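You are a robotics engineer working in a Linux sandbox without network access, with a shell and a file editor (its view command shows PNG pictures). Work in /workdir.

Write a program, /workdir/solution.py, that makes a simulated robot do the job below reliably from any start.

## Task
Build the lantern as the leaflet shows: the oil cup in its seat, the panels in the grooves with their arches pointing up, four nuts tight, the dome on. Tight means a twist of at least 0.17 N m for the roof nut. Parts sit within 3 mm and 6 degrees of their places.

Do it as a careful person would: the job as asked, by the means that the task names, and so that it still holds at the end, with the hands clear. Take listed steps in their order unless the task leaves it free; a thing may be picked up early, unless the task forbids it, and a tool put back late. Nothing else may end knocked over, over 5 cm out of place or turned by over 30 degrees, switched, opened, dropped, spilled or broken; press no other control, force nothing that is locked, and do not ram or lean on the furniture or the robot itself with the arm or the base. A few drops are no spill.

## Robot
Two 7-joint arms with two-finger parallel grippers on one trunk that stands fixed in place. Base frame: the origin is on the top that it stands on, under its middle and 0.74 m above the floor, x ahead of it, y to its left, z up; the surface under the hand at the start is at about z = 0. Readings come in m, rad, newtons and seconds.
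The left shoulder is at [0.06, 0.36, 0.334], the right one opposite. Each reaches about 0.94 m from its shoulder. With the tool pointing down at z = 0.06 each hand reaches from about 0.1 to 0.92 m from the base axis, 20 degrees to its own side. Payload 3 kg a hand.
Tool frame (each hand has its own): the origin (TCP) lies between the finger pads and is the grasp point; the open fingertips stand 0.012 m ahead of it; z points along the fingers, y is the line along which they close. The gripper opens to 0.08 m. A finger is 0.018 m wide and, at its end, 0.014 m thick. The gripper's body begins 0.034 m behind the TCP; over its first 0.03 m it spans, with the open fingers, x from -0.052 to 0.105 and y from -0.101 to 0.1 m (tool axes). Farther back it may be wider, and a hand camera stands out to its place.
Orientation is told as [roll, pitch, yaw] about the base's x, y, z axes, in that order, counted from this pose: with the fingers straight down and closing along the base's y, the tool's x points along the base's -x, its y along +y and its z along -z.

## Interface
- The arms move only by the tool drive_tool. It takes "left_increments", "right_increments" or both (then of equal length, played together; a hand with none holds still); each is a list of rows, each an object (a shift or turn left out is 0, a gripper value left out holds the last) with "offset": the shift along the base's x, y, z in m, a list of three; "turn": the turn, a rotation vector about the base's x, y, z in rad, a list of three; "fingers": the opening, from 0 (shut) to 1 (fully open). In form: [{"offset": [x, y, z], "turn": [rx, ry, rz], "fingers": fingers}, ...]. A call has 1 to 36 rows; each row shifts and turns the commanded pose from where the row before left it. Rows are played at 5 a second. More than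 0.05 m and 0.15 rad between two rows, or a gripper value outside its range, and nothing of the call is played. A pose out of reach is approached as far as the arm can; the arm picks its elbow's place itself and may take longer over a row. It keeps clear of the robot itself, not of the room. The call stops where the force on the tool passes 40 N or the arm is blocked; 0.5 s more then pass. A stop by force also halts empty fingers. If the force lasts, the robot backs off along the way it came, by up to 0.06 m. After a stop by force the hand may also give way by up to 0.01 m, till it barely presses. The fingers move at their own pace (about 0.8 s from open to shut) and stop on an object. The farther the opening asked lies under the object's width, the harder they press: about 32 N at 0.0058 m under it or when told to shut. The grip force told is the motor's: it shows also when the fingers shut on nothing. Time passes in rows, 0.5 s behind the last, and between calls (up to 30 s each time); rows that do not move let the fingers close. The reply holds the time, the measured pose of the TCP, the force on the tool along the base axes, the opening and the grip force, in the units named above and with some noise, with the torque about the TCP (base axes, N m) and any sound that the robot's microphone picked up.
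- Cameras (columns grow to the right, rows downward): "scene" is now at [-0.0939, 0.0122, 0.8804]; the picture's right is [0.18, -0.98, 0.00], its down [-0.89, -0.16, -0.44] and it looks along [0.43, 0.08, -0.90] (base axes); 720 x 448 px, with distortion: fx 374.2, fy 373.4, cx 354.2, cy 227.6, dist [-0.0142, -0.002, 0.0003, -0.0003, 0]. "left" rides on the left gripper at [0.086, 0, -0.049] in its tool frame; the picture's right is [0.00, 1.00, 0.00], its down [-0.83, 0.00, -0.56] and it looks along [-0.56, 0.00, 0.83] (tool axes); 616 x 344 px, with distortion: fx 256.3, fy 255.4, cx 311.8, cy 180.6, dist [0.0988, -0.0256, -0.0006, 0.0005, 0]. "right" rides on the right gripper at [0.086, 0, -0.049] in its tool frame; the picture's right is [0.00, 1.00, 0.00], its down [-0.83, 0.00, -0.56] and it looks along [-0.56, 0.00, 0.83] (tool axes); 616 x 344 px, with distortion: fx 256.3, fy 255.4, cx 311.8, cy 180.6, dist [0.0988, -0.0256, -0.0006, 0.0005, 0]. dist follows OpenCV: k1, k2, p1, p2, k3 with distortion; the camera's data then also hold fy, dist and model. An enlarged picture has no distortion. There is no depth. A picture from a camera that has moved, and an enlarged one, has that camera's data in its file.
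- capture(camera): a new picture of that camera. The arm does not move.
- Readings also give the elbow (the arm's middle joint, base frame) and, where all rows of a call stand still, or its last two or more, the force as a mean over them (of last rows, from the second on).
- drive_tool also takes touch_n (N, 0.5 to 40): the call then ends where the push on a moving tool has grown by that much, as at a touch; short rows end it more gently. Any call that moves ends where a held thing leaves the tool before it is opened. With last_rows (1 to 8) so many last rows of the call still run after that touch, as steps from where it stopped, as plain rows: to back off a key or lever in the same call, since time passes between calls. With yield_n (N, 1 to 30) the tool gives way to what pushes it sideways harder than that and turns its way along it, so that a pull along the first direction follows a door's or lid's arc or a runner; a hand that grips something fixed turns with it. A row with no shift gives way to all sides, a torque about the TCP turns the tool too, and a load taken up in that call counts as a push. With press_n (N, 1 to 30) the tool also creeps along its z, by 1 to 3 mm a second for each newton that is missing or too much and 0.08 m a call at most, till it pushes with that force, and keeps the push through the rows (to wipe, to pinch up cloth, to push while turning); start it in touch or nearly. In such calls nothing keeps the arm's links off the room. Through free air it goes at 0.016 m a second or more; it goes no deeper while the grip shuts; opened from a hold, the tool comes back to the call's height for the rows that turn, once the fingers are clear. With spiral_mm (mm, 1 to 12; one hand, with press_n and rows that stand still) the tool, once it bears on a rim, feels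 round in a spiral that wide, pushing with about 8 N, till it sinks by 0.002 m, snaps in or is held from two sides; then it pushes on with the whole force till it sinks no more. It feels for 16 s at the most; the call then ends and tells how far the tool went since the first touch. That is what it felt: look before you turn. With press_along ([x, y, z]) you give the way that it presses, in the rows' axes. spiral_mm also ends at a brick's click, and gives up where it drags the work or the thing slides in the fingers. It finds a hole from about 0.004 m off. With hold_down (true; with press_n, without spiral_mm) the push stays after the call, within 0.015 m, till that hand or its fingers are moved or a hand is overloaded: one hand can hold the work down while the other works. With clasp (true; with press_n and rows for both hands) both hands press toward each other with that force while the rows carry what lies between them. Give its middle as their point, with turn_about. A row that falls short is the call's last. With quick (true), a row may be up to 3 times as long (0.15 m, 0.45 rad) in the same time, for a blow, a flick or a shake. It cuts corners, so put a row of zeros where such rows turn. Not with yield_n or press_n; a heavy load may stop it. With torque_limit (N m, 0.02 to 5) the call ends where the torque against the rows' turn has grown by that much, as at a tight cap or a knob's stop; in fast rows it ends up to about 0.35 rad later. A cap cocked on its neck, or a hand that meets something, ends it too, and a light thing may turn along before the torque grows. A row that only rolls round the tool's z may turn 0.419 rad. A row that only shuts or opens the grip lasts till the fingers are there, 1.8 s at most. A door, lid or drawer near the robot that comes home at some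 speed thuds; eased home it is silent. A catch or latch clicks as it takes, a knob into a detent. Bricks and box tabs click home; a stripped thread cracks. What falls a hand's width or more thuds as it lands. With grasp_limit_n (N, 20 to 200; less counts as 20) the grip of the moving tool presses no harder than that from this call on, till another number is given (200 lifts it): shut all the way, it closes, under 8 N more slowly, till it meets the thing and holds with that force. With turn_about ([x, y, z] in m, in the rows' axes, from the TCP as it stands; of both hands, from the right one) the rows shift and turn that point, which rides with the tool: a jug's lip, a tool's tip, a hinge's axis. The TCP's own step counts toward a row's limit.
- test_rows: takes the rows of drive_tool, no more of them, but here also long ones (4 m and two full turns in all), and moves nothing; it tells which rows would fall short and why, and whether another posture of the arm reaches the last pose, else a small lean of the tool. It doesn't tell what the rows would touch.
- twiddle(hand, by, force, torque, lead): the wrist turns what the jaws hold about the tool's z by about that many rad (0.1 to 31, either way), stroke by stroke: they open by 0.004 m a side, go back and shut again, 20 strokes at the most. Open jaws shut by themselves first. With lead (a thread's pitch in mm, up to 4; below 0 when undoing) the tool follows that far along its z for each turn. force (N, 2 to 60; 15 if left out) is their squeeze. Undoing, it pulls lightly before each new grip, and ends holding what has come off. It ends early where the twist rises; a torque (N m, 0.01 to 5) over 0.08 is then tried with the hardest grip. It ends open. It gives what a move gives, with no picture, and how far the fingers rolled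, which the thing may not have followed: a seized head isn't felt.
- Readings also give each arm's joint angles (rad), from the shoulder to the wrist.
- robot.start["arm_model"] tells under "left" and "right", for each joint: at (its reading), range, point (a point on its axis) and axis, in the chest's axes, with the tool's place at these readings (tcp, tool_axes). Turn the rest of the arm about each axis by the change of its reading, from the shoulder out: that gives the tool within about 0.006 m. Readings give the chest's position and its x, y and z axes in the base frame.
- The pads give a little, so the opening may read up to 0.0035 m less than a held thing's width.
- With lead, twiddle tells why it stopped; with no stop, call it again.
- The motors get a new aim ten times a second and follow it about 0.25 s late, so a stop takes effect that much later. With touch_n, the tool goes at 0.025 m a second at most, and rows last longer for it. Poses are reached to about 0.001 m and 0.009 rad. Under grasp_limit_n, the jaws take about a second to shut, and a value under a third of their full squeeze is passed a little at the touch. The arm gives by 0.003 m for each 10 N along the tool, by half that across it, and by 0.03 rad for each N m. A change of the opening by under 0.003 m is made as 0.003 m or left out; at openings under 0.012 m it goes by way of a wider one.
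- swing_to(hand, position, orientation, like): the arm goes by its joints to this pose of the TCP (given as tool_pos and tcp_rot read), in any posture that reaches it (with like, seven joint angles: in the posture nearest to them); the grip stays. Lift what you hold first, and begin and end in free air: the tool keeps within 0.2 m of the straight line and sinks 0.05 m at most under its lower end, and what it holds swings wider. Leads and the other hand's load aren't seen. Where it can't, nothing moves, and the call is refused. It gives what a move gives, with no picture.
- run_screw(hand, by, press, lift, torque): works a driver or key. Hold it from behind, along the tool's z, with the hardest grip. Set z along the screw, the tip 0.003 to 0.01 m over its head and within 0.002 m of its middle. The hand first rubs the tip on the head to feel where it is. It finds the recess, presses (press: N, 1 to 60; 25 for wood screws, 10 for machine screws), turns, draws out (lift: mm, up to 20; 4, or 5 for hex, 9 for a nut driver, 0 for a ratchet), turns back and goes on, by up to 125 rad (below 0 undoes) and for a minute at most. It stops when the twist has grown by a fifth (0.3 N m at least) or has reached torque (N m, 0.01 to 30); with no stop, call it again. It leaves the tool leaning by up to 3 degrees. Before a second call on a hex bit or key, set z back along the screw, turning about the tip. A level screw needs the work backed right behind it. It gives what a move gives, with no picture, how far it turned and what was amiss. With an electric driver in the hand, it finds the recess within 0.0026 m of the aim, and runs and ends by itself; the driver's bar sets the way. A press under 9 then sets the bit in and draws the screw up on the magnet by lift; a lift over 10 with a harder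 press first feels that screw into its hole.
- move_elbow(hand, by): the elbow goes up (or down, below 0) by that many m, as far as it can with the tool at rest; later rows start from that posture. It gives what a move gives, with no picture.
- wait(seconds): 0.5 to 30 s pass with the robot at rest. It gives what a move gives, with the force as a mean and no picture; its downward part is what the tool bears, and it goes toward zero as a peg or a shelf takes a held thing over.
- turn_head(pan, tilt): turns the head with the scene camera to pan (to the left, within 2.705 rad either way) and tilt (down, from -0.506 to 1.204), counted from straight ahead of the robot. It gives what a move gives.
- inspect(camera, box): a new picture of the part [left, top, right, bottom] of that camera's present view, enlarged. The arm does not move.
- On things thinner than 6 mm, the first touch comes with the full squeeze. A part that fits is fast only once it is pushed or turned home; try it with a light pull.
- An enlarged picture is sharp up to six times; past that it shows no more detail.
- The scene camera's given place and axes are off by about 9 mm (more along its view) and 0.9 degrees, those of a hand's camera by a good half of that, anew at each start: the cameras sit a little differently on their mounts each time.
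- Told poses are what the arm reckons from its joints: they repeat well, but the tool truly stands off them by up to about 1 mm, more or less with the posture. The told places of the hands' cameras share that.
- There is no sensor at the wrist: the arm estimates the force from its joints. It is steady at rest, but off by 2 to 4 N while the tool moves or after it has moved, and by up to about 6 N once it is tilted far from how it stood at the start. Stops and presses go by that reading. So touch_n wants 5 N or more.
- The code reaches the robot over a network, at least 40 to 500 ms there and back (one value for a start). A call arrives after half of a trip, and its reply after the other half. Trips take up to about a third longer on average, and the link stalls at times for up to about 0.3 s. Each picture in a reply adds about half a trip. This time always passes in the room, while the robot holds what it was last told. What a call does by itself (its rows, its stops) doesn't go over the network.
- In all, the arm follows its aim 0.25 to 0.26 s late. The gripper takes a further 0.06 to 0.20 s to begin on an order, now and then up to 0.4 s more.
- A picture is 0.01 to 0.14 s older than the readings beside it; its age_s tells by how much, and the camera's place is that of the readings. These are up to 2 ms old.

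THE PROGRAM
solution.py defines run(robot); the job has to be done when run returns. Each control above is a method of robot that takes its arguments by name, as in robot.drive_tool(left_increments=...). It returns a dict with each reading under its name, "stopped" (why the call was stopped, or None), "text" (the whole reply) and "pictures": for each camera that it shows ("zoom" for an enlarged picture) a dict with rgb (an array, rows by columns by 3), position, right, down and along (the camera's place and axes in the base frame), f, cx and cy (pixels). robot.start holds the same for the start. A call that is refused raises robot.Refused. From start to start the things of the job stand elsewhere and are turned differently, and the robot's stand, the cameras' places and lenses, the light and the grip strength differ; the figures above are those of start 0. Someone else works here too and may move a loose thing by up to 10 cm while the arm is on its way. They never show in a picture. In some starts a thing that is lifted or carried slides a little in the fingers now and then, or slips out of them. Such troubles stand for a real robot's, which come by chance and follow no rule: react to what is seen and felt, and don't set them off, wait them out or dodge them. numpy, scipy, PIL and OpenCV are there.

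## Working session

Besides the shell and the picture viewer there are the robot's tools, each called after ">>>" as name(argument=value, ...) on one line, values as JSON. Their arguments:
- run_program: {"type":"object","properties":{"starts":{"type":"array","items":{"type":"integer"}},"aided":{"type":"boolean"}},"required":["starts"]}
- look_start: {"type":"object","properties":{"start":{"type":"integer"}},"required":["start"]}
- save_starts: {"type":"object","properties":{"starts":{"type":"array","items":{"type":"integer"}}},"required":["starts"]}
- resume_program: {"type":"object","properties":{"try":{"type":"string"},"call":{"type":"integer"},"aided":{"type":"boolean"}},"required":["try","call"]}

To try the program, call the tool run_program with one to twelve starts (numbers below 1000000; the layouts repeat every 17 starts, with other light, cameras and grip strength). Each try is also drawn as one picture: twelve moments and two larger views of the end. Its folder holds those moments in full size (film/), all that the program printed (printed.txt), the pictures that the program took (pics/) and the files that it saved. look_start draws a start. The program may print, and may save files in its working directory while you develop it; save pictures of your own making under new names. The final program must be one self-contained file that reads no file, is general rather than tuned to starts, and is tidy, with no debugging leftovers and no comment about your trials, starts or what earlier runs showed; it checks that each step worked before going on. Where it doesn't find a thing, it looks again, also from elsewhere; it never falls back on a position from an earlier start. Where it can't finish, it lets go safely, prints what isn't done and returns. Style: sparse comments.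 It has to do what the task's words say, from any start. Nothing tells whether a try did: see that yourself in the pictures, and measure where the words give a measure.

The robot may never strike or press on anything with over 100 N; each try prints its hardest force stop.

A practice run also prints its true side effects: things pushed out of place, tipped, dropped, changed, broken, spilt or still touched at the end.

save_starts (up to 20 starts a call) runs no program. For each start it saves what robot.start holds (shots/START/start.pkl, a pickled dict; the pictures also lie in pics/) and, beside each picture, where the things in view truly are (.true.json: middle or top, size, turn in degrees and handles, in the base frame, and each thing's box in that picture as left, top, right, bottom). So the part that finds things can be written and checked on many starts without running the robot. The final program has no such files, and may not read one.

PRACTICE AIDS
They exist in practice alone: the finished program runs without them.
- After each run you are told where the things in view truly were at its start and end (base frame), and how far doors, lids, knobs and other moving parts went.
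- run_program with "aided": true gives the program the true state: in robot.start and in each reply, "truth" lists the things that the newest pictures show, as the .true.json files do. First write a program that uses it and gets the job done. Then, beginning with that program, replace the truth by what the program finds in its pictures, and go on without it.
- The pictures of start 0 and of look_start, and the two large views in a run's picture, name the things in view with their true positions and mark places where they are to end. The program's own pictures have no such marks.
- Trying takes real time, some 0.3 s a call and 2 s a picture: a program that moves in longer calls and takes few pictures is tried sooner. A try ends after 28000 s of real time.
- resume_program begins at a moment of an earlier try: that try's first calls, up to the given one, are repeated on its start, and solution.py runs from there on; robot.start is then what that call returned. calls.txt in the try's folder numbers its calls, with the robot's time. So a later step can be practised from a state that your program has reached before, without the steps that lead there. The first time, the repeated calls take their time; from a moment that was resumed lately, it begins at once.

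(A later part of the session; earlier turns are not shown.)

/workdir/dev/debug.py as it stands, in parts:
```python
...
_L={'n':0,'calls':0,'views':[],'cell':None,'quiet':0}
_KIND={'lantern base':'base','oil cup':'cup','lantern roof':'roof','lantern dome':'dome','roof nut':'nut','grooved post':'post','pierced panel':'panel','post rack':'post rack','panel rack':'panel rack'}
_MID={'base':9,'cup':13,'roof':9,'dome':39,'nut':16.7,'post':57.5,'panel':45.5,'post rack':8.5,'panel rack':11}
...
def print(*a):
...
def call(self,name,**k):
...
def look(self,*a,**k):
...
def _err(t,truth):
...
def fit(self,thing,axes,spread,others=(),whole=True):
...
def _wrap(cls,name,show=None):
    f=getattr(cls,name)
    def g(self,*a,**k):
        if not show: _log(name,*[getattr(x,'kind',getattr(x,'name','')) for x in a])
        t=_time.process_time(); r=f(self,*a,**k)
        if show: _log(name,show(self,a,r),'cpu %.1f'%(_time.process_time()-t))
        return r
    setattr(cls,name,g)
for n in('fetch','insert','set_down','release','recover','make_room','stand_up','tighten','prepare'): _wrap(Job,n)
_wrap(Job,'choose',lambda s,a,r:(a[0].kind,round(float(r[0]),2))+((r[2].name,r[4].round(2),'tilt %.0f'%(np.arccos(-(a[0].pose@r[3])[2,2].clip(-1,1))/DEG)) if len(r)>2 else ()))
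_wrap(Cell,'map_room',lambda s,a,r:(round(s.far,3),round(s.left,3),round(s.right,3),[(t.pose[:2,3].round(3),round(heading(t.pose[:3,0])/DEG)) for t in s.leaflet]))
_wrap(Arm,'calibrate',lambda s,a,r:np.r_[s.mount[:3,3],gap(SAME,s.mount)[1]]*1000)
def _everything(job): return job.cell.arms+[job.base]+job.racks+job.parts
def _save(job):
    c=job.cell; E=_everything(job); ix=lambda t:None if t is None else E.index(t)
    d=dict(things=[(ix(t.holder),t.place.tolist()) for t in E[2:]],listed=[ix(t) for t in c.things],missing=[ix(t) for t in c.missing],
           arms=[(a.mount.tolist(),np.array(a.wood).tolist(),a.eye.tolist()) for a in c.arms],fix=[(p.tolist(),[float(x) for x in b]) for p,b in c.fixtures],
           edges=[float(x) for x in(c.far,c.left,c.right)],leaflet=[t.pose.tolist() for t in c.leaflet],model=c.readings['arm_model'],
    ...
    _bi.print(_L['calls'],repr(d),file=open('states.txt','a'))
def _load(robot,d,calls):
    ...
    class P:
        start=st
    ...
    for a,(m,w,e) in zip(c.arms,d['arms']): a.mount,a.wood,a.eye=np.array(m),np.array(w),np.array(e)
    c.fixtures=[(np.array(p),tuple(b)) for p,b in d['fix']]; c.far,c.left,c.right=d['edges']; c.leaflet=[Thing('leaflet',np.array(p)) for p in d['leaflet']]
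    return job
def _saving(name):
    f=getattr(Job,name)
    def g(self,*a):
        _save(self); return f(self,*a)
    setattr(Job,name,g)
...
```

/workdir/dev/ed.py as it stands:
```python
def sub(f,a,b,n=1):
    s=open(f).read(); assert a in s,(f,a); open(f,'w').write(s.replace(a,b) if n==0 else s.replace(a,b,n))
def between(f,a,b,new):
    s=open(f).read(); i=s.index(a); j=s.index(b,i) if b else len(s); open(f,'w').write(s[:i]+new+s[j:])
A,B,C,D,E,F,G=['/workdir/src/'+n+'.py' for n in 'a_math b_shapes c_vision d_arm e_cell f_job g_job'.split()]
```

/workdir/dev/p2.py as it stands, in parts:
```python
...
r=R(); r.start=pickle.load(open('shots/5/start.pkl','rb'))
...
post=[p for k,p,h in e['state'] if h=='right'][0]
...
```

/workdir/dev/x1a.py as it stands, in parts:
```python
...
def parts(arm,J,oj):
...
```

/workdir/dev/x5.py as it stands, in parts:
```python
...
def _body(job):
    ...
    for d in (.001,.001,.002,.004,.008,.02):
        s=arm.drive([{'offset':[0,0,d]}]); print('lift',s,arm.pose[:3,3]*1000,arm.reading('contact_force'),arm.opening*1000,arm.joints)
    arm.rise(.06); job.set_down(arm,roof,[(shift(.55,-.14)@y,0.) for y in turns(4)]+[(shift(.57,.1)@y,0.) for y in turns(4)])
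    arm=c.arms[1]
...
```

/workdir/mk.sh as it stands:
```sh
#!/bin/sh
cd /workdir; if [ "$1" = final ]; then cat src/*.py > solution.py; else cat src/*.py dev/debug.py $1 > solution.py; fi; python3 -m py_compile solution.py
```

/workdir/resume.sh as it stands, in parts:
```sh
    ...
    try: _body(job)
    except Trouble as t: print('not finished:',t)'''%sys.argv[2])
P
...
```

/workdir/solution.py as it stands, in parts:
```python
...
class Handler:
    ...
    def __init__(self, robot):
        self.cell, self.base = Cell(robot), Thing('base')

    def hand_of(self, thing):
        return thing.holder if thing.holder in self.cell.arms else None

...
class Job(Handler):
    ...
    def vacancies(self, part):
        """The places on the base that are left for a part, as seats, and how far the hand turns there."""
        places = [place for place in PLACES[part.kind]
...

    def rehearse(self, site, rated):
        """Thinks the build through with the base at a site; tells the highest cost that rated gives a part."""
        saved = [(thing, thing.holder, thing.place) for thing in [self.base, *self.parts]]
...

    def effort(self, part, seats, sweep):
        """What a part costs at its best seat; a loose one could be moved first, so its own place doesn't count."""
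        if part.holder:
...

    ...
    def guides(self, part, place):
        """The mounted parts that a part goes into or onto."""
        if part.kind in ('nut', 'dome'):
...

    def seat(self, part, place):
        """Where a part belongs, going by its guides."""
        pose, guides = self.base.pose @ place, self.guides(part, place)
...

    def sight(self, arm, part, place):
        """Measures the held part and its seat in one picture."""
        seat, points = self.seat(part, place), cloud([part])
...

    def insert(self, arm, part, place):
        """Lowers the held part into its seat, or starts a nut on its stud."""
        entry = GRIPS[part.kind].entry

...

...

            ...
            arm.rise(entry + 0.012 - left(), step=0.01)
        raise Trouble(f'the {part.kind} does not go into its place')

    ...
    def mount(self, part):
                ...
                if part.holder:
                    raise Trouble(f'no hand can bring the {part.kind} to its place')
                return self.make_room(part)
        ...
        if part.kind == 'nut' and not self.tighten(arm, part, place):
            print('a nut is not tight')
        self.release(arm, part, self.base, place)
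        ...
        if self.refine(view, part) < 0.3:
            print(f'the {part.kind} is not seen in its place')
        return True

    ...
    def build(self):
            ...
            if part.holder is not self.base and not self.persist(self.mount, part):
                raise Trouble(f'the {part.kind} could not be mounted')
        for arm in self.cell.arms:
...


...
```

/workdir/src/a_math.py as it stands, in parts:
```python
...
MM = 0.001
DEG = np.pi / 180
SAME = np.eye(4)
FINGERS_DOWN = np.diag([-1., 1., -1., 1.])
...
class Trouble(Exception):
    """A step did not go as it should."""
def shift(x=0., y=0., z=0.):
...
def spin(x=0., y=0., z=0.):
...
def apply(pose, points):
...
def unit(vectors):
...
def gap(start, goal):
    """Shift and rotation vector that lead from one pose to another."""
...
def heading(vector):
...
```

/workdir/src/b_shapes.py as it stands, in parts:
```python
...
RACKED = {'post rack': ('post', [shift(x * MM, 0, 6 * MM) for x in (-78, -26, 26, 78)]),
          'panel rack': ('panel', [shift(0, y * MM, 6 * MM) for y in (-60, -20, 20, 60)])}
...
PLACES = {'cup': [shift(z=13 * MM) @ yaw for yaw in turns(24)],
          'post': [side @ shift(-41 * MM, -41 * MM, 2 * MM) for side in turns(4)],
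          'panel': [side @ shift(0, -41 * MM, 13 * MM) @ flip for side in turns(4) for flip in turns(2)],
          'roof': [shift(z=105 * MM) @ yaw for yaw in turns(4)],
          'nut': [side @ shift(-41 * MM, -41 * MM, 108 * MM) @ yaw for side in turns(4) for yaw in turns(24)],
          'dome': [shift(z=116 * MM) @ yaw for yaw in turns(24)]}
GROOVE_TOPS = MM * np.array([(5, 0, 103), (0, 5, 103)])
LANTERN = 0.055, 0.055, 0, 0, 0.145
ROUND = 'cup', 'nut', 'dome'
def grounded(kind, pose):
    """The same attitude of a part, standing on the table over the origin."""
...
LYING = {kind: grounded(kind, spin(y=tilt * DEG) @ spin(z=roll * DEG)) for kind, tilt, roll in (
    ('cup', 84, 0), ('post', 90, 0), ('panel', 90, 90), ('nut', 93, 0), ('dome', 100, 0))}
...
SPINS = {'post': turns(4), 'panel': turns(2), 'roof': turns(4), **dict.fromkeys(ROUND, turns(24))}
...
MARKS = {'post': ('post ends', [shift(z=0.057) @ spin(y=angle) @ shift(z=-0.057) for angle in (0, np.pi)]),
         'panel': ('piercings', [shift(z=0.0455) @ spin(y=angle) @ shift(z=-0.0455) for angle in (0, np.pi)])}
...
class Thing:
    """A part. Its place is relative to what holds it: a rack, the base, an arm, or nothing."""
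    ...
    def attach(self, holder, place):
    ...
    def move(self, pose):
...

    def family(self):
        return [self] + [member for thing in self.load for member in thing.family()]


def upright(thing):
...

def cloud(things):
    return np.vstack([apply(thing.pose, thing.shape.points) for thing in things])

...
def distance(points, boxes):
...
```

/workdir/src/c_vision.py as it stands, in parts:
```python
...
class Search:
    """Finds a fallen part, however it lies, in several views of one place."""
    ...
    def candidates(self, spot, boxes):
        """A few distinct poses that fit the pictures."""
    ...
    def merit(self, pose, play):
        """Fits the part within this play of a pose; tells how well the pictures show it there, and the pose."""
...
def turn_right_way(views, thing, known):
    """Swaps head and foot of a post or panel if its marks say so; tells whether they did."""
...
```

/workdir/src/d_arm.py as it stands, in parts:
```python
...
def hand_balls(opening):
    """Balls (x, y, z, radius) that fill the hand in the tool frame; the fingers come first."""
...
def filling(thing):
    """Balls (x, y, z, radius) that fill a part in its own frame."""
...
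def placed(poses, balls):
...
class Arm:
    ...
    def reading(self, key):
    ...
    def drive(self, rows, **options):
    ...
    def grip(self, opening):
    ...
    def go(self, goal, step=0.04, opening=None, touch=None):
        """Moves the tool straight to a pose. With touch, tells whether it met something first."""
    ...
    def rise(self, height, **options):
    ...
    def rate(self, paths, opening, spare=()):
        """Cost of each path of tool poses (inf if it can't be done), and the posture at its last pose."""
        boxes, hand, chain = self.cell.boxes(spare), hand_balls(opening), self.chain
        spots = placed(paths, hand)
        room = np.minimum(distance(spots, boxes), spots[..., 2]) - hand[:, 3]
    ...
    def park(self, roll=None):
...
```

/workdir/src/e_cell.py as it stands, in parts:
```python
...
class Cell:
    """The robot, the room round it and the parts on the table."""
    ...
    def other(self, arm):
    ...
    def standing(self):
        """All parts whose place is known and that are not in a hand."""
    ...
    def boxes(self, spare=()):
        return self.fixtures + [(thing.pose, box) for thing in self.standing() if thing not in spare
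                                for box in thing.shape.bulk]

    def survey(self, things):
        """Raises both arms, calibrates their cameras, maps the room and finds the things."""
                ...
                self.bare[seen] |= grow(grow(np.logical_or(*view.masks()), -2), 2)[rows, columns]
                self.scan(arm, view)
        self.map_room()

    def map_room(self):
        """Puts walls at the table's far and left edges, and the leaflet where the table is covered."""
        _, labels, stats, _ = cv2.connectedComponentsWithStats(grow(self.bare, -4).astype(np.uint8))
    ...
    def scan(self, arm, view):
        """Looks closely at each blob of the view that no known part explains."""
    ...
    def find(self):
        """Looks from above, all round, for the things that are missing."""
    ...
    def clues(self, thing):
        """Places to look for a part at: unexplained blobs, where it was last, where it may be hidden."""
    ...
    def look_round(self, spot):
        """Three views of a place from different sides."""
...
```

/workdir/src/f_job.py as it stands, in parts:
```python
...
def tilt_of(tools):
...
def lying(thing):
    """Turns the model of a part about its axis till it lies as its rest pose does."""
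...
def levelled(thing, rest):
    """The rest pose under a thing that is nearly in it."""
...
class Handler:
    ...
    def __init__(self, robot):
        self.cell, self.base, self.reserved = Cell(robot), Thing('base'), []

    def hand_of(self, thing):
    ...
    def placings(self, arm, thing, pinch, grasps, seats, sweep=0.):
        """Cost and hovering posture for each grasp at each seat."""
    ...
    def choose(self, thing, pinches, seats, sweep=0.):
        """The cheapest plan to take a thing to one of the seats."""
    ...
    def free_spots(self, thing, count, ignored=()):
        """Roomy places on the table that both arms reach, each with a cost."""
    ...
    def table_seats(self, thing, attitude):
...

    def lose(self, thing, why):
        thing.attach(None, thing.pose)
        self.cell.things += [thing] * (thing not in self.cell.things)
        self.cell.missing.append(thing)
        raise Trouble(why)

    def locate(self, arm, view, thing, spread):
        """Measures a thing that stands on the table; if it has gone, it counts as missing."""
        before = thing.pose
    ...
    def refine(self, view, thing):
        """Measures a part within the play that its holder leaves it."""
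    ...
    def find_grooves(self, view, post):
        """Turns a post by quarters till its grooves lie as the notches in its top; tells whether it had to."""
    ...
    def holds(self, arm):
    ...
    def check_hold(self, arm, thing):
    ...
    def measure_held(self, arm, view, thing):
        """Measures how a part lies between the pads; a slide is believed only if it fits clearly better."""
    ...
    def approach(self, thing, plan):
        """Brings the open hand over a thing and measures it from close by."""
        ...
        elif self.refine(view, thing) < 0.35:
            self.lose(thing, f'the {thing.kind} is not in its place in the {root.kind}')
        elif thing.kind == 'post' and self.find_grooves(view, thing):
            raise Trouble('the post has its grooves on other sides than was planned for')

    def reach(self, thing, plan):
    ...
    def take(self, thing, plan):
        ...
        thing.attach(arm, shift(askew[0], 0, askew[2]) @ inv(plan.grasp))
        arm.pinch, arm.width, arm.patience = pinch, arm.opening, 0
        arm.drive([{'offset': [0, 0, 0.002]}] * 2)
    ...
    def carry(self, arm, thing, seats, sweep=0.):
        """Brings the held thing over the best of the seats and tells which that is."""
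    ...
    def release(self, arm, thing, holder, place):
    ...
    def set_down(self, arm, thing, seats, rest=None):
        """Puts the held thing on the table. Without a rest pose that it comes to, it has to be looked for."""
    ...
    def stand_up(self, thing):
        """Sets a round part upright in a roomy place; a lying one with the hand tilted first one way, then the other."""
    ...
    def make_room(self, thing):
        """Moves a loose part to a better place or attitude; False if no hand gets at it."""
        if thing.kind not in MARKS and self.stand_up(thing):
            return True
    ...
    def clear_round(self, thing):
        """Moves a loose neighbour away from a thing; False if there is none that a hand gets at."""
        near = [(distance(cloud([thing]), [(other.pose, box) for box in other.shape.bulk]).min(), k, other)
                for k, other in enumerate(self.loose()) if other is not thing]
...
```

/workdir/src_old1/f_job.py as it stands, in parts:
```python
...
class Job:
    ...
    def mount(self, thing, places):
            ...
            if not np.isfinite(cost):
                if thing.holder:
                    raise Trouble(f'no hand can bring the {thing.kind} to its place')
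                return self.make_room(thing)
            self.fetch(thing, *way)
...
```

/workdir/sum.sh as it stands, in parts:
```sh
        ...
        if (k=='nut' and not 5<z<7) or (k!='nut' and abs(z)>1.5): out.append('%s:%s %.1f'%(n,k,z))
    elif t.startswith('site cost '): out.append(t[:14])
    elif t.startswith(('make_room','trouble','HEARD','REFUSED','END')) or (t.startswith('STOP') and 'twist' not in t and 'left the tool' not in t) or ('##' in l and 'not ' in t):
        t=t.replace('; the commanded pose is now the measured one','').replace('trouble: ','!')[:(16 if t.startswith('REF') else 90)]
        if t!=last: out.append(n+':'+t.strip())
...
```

```bash
cd /workdir; cat > src/g_job.py <<'EOF'


# ---------------------------------------------------------------- the job

STROKE = 0.835
EASY = 2.5
# How high over its seat a part first meets the lantern.
ENTRY = {'cup': 0.005, 'post': 0.011, 'panel': 0.092, 'roof': 0.012, 'nut': 0.009, 'dome': 0.007}


class Job(Handler):
    def __init__(self, robot):
        super().__init__(robot)
        self.racks = [Thing('post rack'), Thing('panel rack')]
        self.parts = [Thing('cup'), *self.racks[0].load, *self.racks[1].load, Thing('roof'),
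                      *[Thing('nut') for _ in range(4)], Thing('dome')]
        self.site, self.slack = None, []

    def mounted(self, kind):
        return [part for part in self.base.load if part.kind == kind]

    def settled(self, part):
        if part.holder is not self.base or part.kind != 'post':
            return part.holder is self.base
        return part not in self.unsure and any(norm(part.place - place) < 0.5 for place in PLACES['post'])

    def vacancies(self, part):
        """The places on the base that are left for a part, as seats, and how far the hand turns there."""
        places = vacant(PLACES[part.kind], self.base, part)
        return places, [(self.base.pose @ place, 0.) for place in places], STROKE * (part.kind == 'nut')

    # ------------------------------------------------------------ making ready

    def rehearse(self, site, rated, ignored=()):
        """Thinks the build through with the base at a site; tells the highest cost that rated gives a part."""
        saved, missing = [(thing, thing.holder, thing.place) for thing in [self.base, *self.parts]], self.cell.missing
        self.cell.missing = [*missing, *ignored]
        self.base.attach(None, site)
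        worst = 0.
        for part in self.parts:
            if part.holder is not self.base and np.isfinite(worst):
                places, *goal = self.vacancies(part)
                plan = rated(part, *goal)
                worst = max(worst, plan.cost)
                part.attach(self.base, places[plan.seat])
        for thing, holder, place in saved:
            thing.attach(holder, place)
        self.cell.missing = missing
        return worst

    def effort(self, part, seats, sweep):
        """What a part costs at its best seat; a loose one could be moved first, so its own place doesn't count."""
        pinch = MOUNTING[part.kind][0]
        if part.holder in self.racks:
            return self.choose(part, [pinch], seats, sweep)
        grasps = pinch.poses[::24 if part.kind in ROUND else 1]
        costs = np.min([self.placings(arm, part, pinch, grasps, seats, sweep)[0] for arm in self.cell.arms], (0, 1))
        return Plan(costs.min(), costs.argmin())

    def pull(self, way):
        """The cheapest plan to pull the base this way by its ring, and the loose parts that lie in its track."""
        base, loose, best = self.base, self.loose(), Plan()
        track = placed(np.array([shift(*way * part) @ base.pose for part in np.linspace(0, 1, 15)]), filling(base))
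        room = distance(track, self.cell.boxes([base, *loose]) + self.cell.columns).min(1)
        tools = shift(*base.pose[:3, 3]) @ spin(z=heading(way) + np.pi / 2) @ RING.poses
        paths = np.stack([shift(*way * part + [0, 0, up * RING.hover]) @ tools
                          for part, up in ((1, 1), (1, 0), (0.5, 0), (0, 0), (0, 1))], 1)
        for arm in self.cell.arms if room.min() > min(room[0] - 0.002, 0.02) else ():
            costs, postures = arm.rate(paths, RING.opening, [base, *loose])
            costs += 1.2 * tilt_of(tools)
            if costs.min() < best.cost:
                best = Plan(costs.min(), 0, arm, RING, inv(base.pose) @ tools[costs.argmin()], postures[costs.argmin()])
        return best, [part for part in loose if distance(track, part.boxes()).min() < 0.02
                      or best.arm and distance(placed(paths[:, 1:4], hand_balls(0.04)), part.boxes()).min() < 0.02]

    def site_base(self):
        """Leaves the base where it is if there is room to work there, else pulls it to a better place."""
        base = self.base
        here = self.rehearse(base.pose, self.effort, self.loose())
        print('site cost', here)
        options = []
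        for spot, _ in self.free_spots(base, 14, self.loose()) if here > EASY and not base.load else ():
            way = spot[:3, 3] - base.pose[:3, 3]
            plan, blockers = self.pull(way)
            if plan.arm and len(options) < 4:
                cost = self.rehearse(shift(*way) @ base.pose, self.effort, self.loose())
                print('site', way, cost, plan.cost, len(blockers))
                if cost < here - 0.5:
                    options.append((cost + 0.3 * (plan.cost + len(blockers)) + norm(way), way, plan, blockers))
        for _, way, plan, blockers in sorted(options, key=lambda option: option[0]):
            self.reserved = [(shift(*way * part) @ base.pose, LANTERN) for part in np.linspace(0, 1, 6)]
            if all(self.make_room(part) for part in blockers):
                self.drag(plan, way)
                break
        self.reserved, self.site = [], base.pose

    def drag(self, plan, way):
        arm, base = plan.arm, self.base
        self.approach(base, plan)
        self.reach(base, plan)
        arm.grip(RING.width)
        arm.go(shift(*way) @ arm.pose, step=0.008)
        arm.pinch = RING
        self.release(arm, base, None, shift(*way) @ base.pose)
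        self.locate(arm, arm.look(cloud([base]), 0.02), base, 0.014)

    def prepare(self, part):
        """Stands a nut up, and moves a part that the lantern would hem in; False if no hand gets at it yet."""
        def rated(other, *goal):
            return self.choose(part, MOUNTING[part.kind], *goal) if other is part else Plan(0)

        return upright(part) and self.rehearse(self.base.pose, rated) < EASY or self.make_room(part)

    def make_ready(self):
        self.persist(self.site_base)
        waiting = [part for part in self.loose() if part.kind != 'cup']
        for _ in range(3):
            waiting = [part for part in waiting if not self.persist(self.prepare, part)]

    # ------------------------------------------------------------ mounting

    def guides(self, part, place):
        """The mounted parts that a part goes into or onto."""
        if part.kind in ('nut', 'dome'):
            return self.mounted('roof')
        posts = sorted(self.mounted('post'), key=lambda post: norm((post.place - place)[:2, 3]))
        return posts[:{'panel': 2, 'roof': 4}.get(part.kind, 0)]

    def seat(self, part, place):
        """Where a part belongs, going by its guides."""
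        pose, guides = self.base.pose @ place, self.guides(part, place)
        if part.kind == 'panel':
            a, b = (min(apply(post.pose, GROOVE_TOPS), key=lambda top: norm(top - pose[:3, 3])) for post in guides)
            return shift(*(a + b)[:2] / 2, pose[2, 3]) @ spin(z=heading((b - a) * np.sign((b - a) @ pose[:3, 0])))
        if part.kind == 'roof':
            pose[:2, 3] = np.mean([(post.pose @ shift(z=0.115))[:2, 3] for post in guides], 0)
        elif guides:
            roof = guides[0]
            pose = roof.pose @ inv(min(PLACES['roof'], key=lambda ideal: norm(ideal - roof.place))) @ place
        return pose

    def sight(self, arm, part, place):
        """Measures the held part and its seat in one picture."""
        seat, points = self.seat(part, place), cloud([part])
        points = points[points[:, 2] < points[:, 2].min() + 0.05]
        view = arm.look(np.vstack([points, seat[:3, 3] + [0, 0, ENTRY[part.kind]]]), 0.025)
        self.measure_held(arm, view, part)
        if not self.mounted('roof'):
            view.fit(self.base, seat, [0.002, 0.002, 0, 0, 0, 0.005], self.cell.known())
        if part.kind != 'roof':
            for guide in self.guides(part, place):
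                self.refine(view, guide)

    def insert(self, arm, part, place):
        """Lowers the held part into its seat, or starts a nut on its stud."""
        short = arm.pinch.short
        entry = ENTRY[part.kind] - short

        def aim(height):
            goal = self.seat(part, place) @ inv(part.place)
            return shift(*aside * MM * unit(goal[:2, 0]), short + height) @ goal

        def left():
            return gap(aim(0), arm.pose)[0][2]

        view = arm.look(cloud(self.base.family() + [part]))
        self.measure_held(arm, view, part)
        self.locate(arm, view, self.base, 0.012)
        for aside in (0, 0, -1.4, 1.4, -2.8, 2.8):
            arm.go(aim(entry + 0.012), step=0.03)
            self.sight(arm, part, place)
            for height in (0.008, 0.005, 0.002):
                arm.go(aim(entry + height))
            if entry > 0.03 and not arm.go(aim(entry - 0.008), step=0.002, touch=6):
                arm.go(aim(0.006), step=0.005, touch=8)
            if part.kind == 'nut':
                arm.go(aim(0.004), step=0.002, touch=6)
                arm.drive([{'turn': [0, 0, -STROKE / 6]}] * 12, press_n=5, press_along=[0, 0, -1],
                          turn_about=gap(arm.pose, part.pose)[0].tolist())
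                if left() > 0.0068:
                    arm.drive([{}] * 3, press_n=8, press_along=[0, 0, -1], spiral_mm=3)
            elif entry < 0.03 or left() < 0.01:
                arm.go(aim(0 if short else -0.004), step=0.002, touch=6)
            print(part.kind, 'left', (gap(aim(0), arm.pose)[0] / MM).round(1), arm.reading('contact_force'))
            self.check_hold(arm, part)
            if left() < (0.007 if part.kind == 'nut' else min(0.6 * entry, 0.005)):
                return
            arm.rise(entry + 0.012 - left(), step=0.01)
        raise Trouble(f'the {part.kind} does not go into its place')

    def screw(self, arm, nut, place):
        """Runs a started nut down in quick strokes, then tightens it."""
        end = shift(*nut.pose[:2, 3], place[2, 3] + 0.0195) @ spin(z=heading(-arm.pose[:3, 0])) @ FINGERS_DOWN
        forth = [{'fingers': 0}] + [{'turn': [0, 0, -STROKE / 2]}] * 4
        back = [{'fingers': 0.39}] + [{'turn': [0, 0, STROKE / 2]}] * 4
        arm.grip(0.031)
        nut.attach(self.base, place)
        self.slack.append(nut)
        self.persist(arm.go, end)
        for _ in range(6):
            if arm.drive((back + forth) * 3) or arm.opening < 0.02:
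                break
        if self.persist(self.tighten, arm, end):
            self.slack.remove(nut)

    def tighten(self, arm, end):
        """Twists a nut, stroke by stroke, till the wrist feels it tight."""
        for _ in range(30):
            arm.grip(0.031)
            arm.go(end @ spin(z=-2 * STROKE))
            stopped = self.cell.call('twiddle', hand=arm.name, by=2 * STROKE, lead=1, torque=0.26, force=40)['stopped']
            print('twiddle', stopped)
            if stopped and 'twist' in stopped:
                return True
        return False

    def verify(self, arm, part):
        """Looks whether a part that was let go sits at its height in its place."""
        view = arm.look(cloud(self.base.family()))
        self.locate(arm, view, self.base, 0.005)
        seat = part.pose
        view.fit(part, seat, [0.0003, 0.0003, 0.008, 0, 0, 0], self.cell.known())
        proud = gap(seat, part.pose)[0][2]
        part.move(seat)
        if self.refine(view, part) < 0.3 or proud > 0.003:
            self.lose(part, f'the {part.kind} is not seen in its place')

    def mount(self, part):
        """One step toward having a part in its place."""
        places, seats, sweep = self.vacancies(part)
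        if not self.hand_of(part):
            plan = self.choose(part, MOUNTING[part.kind], seats, sweep)
            if not plan.arm:
                if self.make_room(part) or self.clear_round(part):
                    return
                raise Trouble(f'no hand can bring the {part.kind} to its place')
            self.approach(part, plan)
            if self.settled(part):
                return
            self.take(part, plan)
        arm = part.holder
        place = places[self.carry(arm, part, seats, sweep)]
        self.insert(arm, part, place @ spin(z=sweep))
        if part.kind == 'nut':
            self.screw(arm, part, place)
        self.release(arm, part, self.base, inv(self.base.pose) @ self.seat(part, place))
        self.verify(arm, part)

    # ------------------------------------------------------------ putting things right

    def berths(self, part):
        """Holders and places that a part may have come to sit in."""
        berths = [(rack, slot) for rack in self.racks if RACKED[rack.kind][0] == part.kind
                  for slot in vacant(RACKED[rack.kind][1], rack, part)]
        if all(other.holder is self.base for other in self.parts[:self.parts.index(part)]):
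            places = {(*place[:2, 3].round(3),): place for place in self.vacancies(part)[0]}
            berths += [(self.base, place) for place in places.values()]
        return berths

    def seek(self, part):
        """Finds a part that has fallen or has been moved."""
        cell, berths = self.cell, self.berths(part)
        best, known = (0.35, None, None), cell.known() + cell.leaflet
        for spot in cell.clues(part):
            search = Search(cell.look_round(spot), part, known)
            poses = [holder.pose @ place for holder, place in berths]
            poses = [pose for pose in poses if norm(pose[:2, 3] - spot[:2]) < 0.1] + search.candidates(spot, cell.boxes())
            best = max([best] + [(*search.merit(pose, 0.002), search) for pose in poses], key=lambda entry: entry[0])
            if best[0] > 0.55:
                break
        _, pose, search = best
        if search is None:
            raise Trouble(f'the {part.kind} is nowhere to be seen')
        part.move(pose)
        cell.missing.remove(part)
        if part.kind in MARKS:
            turn_right_way(search.views, part, known)
        for holder, place in berths:
            seat = holder.pose @ place
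            pose = max((part.pose @ turn for turn in SPINS[part.kind]), key=lambda pose: pose[:3, 0] @ seat[:3, 0])
            if norm(gap(seat, pose)[0]) < 0.003 and norm(gap(seat, pose)[1]) < (0.2 if holder in self.racks else 0.14):
                cell.things.remove(part)
                return part.attach(holder, place)
        self.rest(part)

    def recover(self, keep=None):
        """Lifts the hands clear, puts down what they should not keep, and finds what is missing."""
        cell = self.cell
        for arm in cell.arms:
            for thing in list(arm.load):
                arm.grip(0)
                if arm.opening < 0.001:
                    self.mislay(thing)
            if arm.pose[2, 3] < 0.2:
                arm.rise(min(0.1, 0.22 - arm.pose[2, 3]), step=0.02)
            arm.patience -= 1
            for thing in list(arm.load):
                if thing is not keep or arm.patience < 0 or not self.holds(arm):
                    self.set_down(arm, thing, self.table_seats(thing, grounded(thing.kind, thing.pose)))
        if not set(cell.missing) <= set(self.parts):
            cell.find()
        for thing in list(cell.missing):
            if thing not in self.parts:
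                raise Trouble(f'the {thing.kind} is nowhere to be seen')
            self.seek(thing)

    def persist(self, action, *arguments, keep=None):
        """Tries an action till it meets no trouble, putting things right in between."""
        for attempt in range(8):
            try:
                if attempt or self.cell.missing:
                    self.recover(keep)
                return action(*arguments)
            except Trouble as trouble:
                print('trouble:', trouble)
        raise Trouble('too many troubles in one step')

    def advance(self, part):
        if not self.settled(part):
            self.mount(part)

    def build(self):
        for part in self.parts:
            for _ in range(6):
                self.persist(self.advance, part, keep=part)
            if not self.settled(part):
                raise Trouble(f'the {part.kind} could not be mounted')

    def leave(self):
        """Puts down what the hands hold and takes them away."""
        self.cell.missing = []
        for arm in self.cell.arms:
            try:
                for thing in list(arm.load):
                    self.set_down(arm, thing, self.table_seats(thing, grounded(thing.kind, thing.pose)))
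                arm.park()
            except Trouble as trouble:
                print(f'the {arm.name} hand stays where it is:', trouble)


def run(robot):
    job = Job(robot)
    try:
        job.cell.survey([job.base, *job.racks, *[part for part in job.parts if not part.holder]])
        job.make_ready()
        job.build()
    except Trouble as trouble:
        print('not finished:', trouble)
    job.leave()
    for part in job.parts:
        if not job.settled(part) or part in job.slack:
            print(f'not done: a {part.kind} is', 'not tight' if job.settled(part) else 'not in its place')
EOF
python3 - <<'EOF'
exec(open('/workdir/dev/ed.py').read())
sub(B,'''    def family(self):''','''    def boxes(self):
        return [(self.pose, box) for box in self.shape.bulk]

    def family(self):''')
sub(B,'''def cloud(things):''','''def vacant(places, holder, thing):
    """Those of a holder's places that no other thing of this kind takes."""
    others = [other for other in holder.load if other.kind == thing.kind and other is not thing]
    return [place for place in places if all(norm((place - other.place)[:2, 3]) > 0.02 for other in others)]


def cloud(things):''')
sub(E,'''        return self.fixtures + [(thing.pose, box) for thing in self.standing() if thing not in spare
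                                for box in thing.shape.bulk]''','''        return self.fixtures + [box for thing in self.standing() if thing not in spare for box in thing.boxes()]''')
sub(E,'''                self.scan(arm, view)
        self.map_room()
''','''                self.scan(arm, view)
        self.map_room()
        if self.missing:
            self.find()
''')
sub(F,'''        self.cell, self.base, self.reserved = Cell(robot), Thing('base'), []
''','''        self.cell, self.base = Cell(robot), Thing('base')
        self.reserved = []
        self.unsure = set()
''')
between(F,'    def lose(self, thing, why):','    def locate(','''    def mislay(self, thing):
        thing.attach(None, thing.pose)
        self.cell.things += [thing] * (thing not in self.cell.things)
        self.cell.missing.append(thing)
        self.unsure.add(thing)

    def lose(self, thing, why):
        self.mislay(thing)
        raise Trouble(why)

    def rest(self, thing):
        """Levels the model of a part that stands or lies flat on the table."""
        rest = SAME if upright(thing) or thing.kind not in LYING else LYING[thing.kind]
        if rest is not SAME:
            thing.move(lying(thing))
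        way, turn = gap(thing.pose, levelled(thing, rest))
        if norm(way) < 0.004 and norm(turn) < 0.12:
            thing.move(levelled(thing, rest))

''')
sub(F,'''        elif thing.kind == 'post' and self.find_grooves(view, thing):
            raise Trouble('the post has its grooves on other sides than was planned for')
''','''        elif thing.kind == 'post':
            self.unsure.discard(thing)
            if self.find_grooves(view, thing):
                raise Trouble('the post has its grooves on other sides than was planned for')
''')
sub(F,"arm.pinch, arm.width, arm.patience = pinch, arm.opening, 0","arm.pinch, arm.width, arm.patience = pinch, arm.opening, 3")
sub(F,'''        self.cell.things += [thing] * (thing not in self.cell.things)
        if rest is None:
            self.cell.missing.append(thing)
            self.release(arm, thing, None, thing.pose)
        else:
''','''        self.cell.things += [thing] * (thing not in self.cell.things)
        if rest is None:
            self.mislay(thing)
            self.release(arm, thing, None, thing.pose)
        else:
''')
sub(F,"distance(cloud([thing]), [(other.pose, box) for box in other.shape.bulk])","distance(cloud([thing]), other.boxes())")
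sub(F,"""        if thing.kind not in MARKS and self.stand_up(thing):""","""        if thing.holder:
            return False
        if thing.kind not in MARKS and self.stand_up(thing):""")
sub(D,'''        boxes, hand, chain = self.cell.boxes(spare), hand_balls(opening), self.chain
''','''        if not len(paths):
            return np.zeros(0), np.zeros((0, 7))
        boxes, hand, chain = self.cell.boxes(spare), hand_balls(opening), self.chain
''')
f='/workdir/dev/debug.py'
between(f,"for n in('fetch'","_wrap(Cell,'map_room'",'''for n in('approach','take','insert','set_down','release','recover','make_room','clear_round','stand_up','lay_down','screw','prepare','drag','seek'): _wrap(Job,n)
_wrap(Job,'choose',lambda s,a,r:(a[0].kind,round(float(r.cost),2))+((r.arm.name,r.posture.round(2),'pinch %d tilt %.0f'%(a[1].index(r.pinch),tilt_of(a[0].pose@r.grasp)/DEG)) if r.arm else ()))
def _pose(t,P): 
    b=t.pose; t.move(P); s='%s tilt %.0f '%((apply(P,np.array([0,0,_MID[t.kind]*MM]))/MM).round(0),np.arccos(np.clip(P[2,2],-1,1))/DEG)+_err(t,_L.get('truth',[])); t.move(b); return s
_wrap(Search,'merit',lambda s,a,r:'%.2f '%r[0]+_pose(s.thing,r[1]))
_wrap(Search,'candidates',lambda s,a,r:(a[0].round(3),[v.id for v in s.views]))
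''')
sub(f,"arms=[(a.mount.tolist(),np.array(a.wood).tolist(),a.eye.tolist()) for a in c.arms],","unsure=[ix(t) for t in job.unsure],holds=[(_PINCHES.index(a.pinch),a.width,a.patience) for a in c.arms],arms=[(a.mount.tolist(),np.array(a.wood).tolist(),a.eye.tolist()) for a in c.arms],")
sub(f,"def _everything(job)","_PINCHES=[None,ANYHOW,RING]+[p for d in(MOUNTING,MOVING) for L in d.values() for p in L]\ndef _everything(job)")
sub(f,"    c.fixtures=[","    job.unsure={E[k] for k in d.get('unsure',[])}\n    for a,(p,w,n) in zip(c.arms,d.get('holds',[])): a.pinch,a.width,a.patience=_PINCHES[p],w,n\n    c.fixtures=[")
sub(f,"    def g(self,*a):\n        _save(self); return f(self,*a)","    def g(self,*a,**k):\n        _save(self); return f(self,*a,**k)")
EOF
./mk.sh; ls shots | head -30; ls shots/0 shots/0/pics; head -c 1500 shots/0/pics/*scene*.true.json; grep -h map_room runs/02[45]*/log.txt; for r in runs/02[45]*; do head -1 $r/states.txt | cut -c1-10; done; cat dev/p2.py | head -40
```

```text
0
1
10
11
12
13
14
15
16
2
3
4
5
6
7
8
9
shots/0:
pics
start.pkl

shots/0/pics:
000_left.json
000_left.png
000_left.true.json
000_right.json
000_right.png
000_right.true.json
000_scene.json
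000_scene.png
000_scene.true.json
{"time_s": 0.0, "things": [{"name": "lantern base", "centre": [0.436, 0.186, 0.009], "size": [0.11, 0.11, 0.018], "yaw": 117.0, "tilt": 0, "foot_top_z": [0.0, 0.018], "box": [310, 168, 358, 211]}, {"name": "oil cup", "centre": [0.473, -0.128, 0.013], "size": [0.04, 0.04, 0.026], "yaw": -3.0, "tilt": 0, "foot_top_z": [0.0, 0.026], "box": [442, 185, 457, 200]}, {"name": "lantern roof", "centre": [0.437, 0.024, 0.009], "size": [0.11, 0.11, 0.018], "yaw": -157.0, "tilt": 0, "foot_top_z": [0.0, 0.018], "box": [368, 179, 416, 219]}, {"name": "grooved post", "centre": [0.251, 0.398, 0.064], "size": [0.014, 0.014, 0.115], "yaw": -89.0, "tilt": 0, "foot_top_z": [0.006, 0.121], "box": [225, 215, 243, 237]}, {"name": "pierced panel", "centre": [0.318, 0.419, 0.052], "size": [0.074, 0.002, 0.091], "yaw": -90.0, "tilt": 2, "foot_top_z": [0.006, 0.097], "box": [217, 192, 253, 213]}, {"name": "grooved post", "centre": [0.252, 0.346, 0.064], "size": [0.014, 0.014, 0.115], "yaw": -89.0, "tilt": 0, "foot_top_z": [0.006, 0.121], "box": [246, 217, 262, 239]}, {"name": "pierced panel", "centre": [0.358, 0.419, 0.052], "size": [0.074, 0.002, 0.091], "yaw": -90.0, "tilt": 2, "foot_top_z": [0.006, 0.097], "box": [222, 179, 257, 201]}, {"name": "grooved post", "centre": [0.252, 0.294, 0.064], "size": [0.014, 0.014, 0.115], "yaw": -89.0, "tilt": 0, "foot_top_z": [0.006, 0.121], "box": [267, 221, 281, 243]}, {"name": "pierced panel", "centre": [0.398, 0.419, 0.052], "size": [0.074, 0.002, 0.091], "yaw"[23 26s] map_room (np.float64(0.745), np.float64(0.62), np.float64(-0.78), [(array([ 0.5 , -0.26]), 2)]) cpu 0.0
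[22 28s] map_room (np.float64(0.745), np.float64(0.72), np.float64(-0.68), [(array([ 0.48, -0.2 ]), -2)]) cpu 0.0
[22 26s] map_room (np.float64(0.74), np.float64(0.82), np.float64(-0.58), [(array([0.55, 0.04]), 0)]) cpu 0.0
[24 34s] map_room (np.float64(0.74), np.float64(0.915), np.float64(-0.48), [(array([ 0.53, -0.03]), -1)]) cpu 0.0
[21 31s] map_room (np.float64(0.745), np.float64(0.52), np.float64(-0.875), [(array([ 0.54, -0.43]), -5)]) cpu 0.0
[24 25s] map_room (np.float64(0.74), np.float64(0.67), np.float64(-0.725), [(array([ 0.55, -0.24]), 0)]) cpu 0.0
[26 27s] map_room (np.float64(0.75), np.float64(0.72), np.float64(-0.68), [(array([ 0.47, -0.07]), 11)]) cpu 0.0
[22 27s] map_room (np.float64(0.695), np.float64(0.965), np.float64(-0.43), [(array([0.47, 0.09]), 1)]) cpu 0.0
[25 26s] map_room (np.float64(0.745), np.float64(0.72), np.float64(-0.68), [(array([ 0.55, -0.12]), 0)]) cpu 0.0
[23 26s] map_room (np.float64(0.745), np.float64(0.62), np.float64(-0.775), [(array([ 0.43, -0.28]), 7)]) cpu 0.0
23 {'thing
22 {'thing
22 {'thing
28 {'thing
21 {'thing
24 {'thing
26 {'thing
22 {'thing
25 {'thing
23 {'thing
exec(open('/workdir/dev/p1.py').read().split("if __name__")[0])
r=R(); r.start=pickle.load(open('shots/5/start.pkl','rb'))
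job=Job(r); c=job.cell; arm=c.arms[1]
c.fixtures=[(shift(0.745 + 0.995), (1, 3, 0, -1, 3)), (shift(y=0.62 + 1), (3, 1, 0, -1, 3)),(shift(-0.02), (0.07, 0.05, 0.05, 0, 0.9)), (shift(0.02), (0.07, 0.04, 0.02, 0, 0.2))]
job.base.move(shift(.376,-.107)@spin(z=178*DEG)); c.things=[job.base]
c.readings['right_joint angles']=[0.272, 0.375, 1.117, 2.107, -0.424, 0.916, -2.571]
f=open('runs/016_start5/views.pkl','rb')
while 1:
    try: e=pickle.load(f)
    except Exception: break
    if e.get('id')==112: break
post=[p for k,p,h in e['state'] if h=='right'][0]
cs,ps=job.placings(arm,job.posts[0],[inv(post)@e['tool']],[(job.base.pose@s,0) for s in POST_SEATS]); print(cs,ps)
for k,p,h in e['state']:
    if h=='base': print(k,p[:3,3])
```

```bash
cd /workdir; cat > dev/sv.py <<'EOF'
def _run(robot):
    job=Job(robot); job.cell.survey([job.base, *job.racks, *[part for part in job.parts if not part.holder]]); _save(job)
    _bi.print('missing',[t.kind for t in job.cell.missing])
EOF
./mk.sh dev/sv.py
```

```text
(no output)
```

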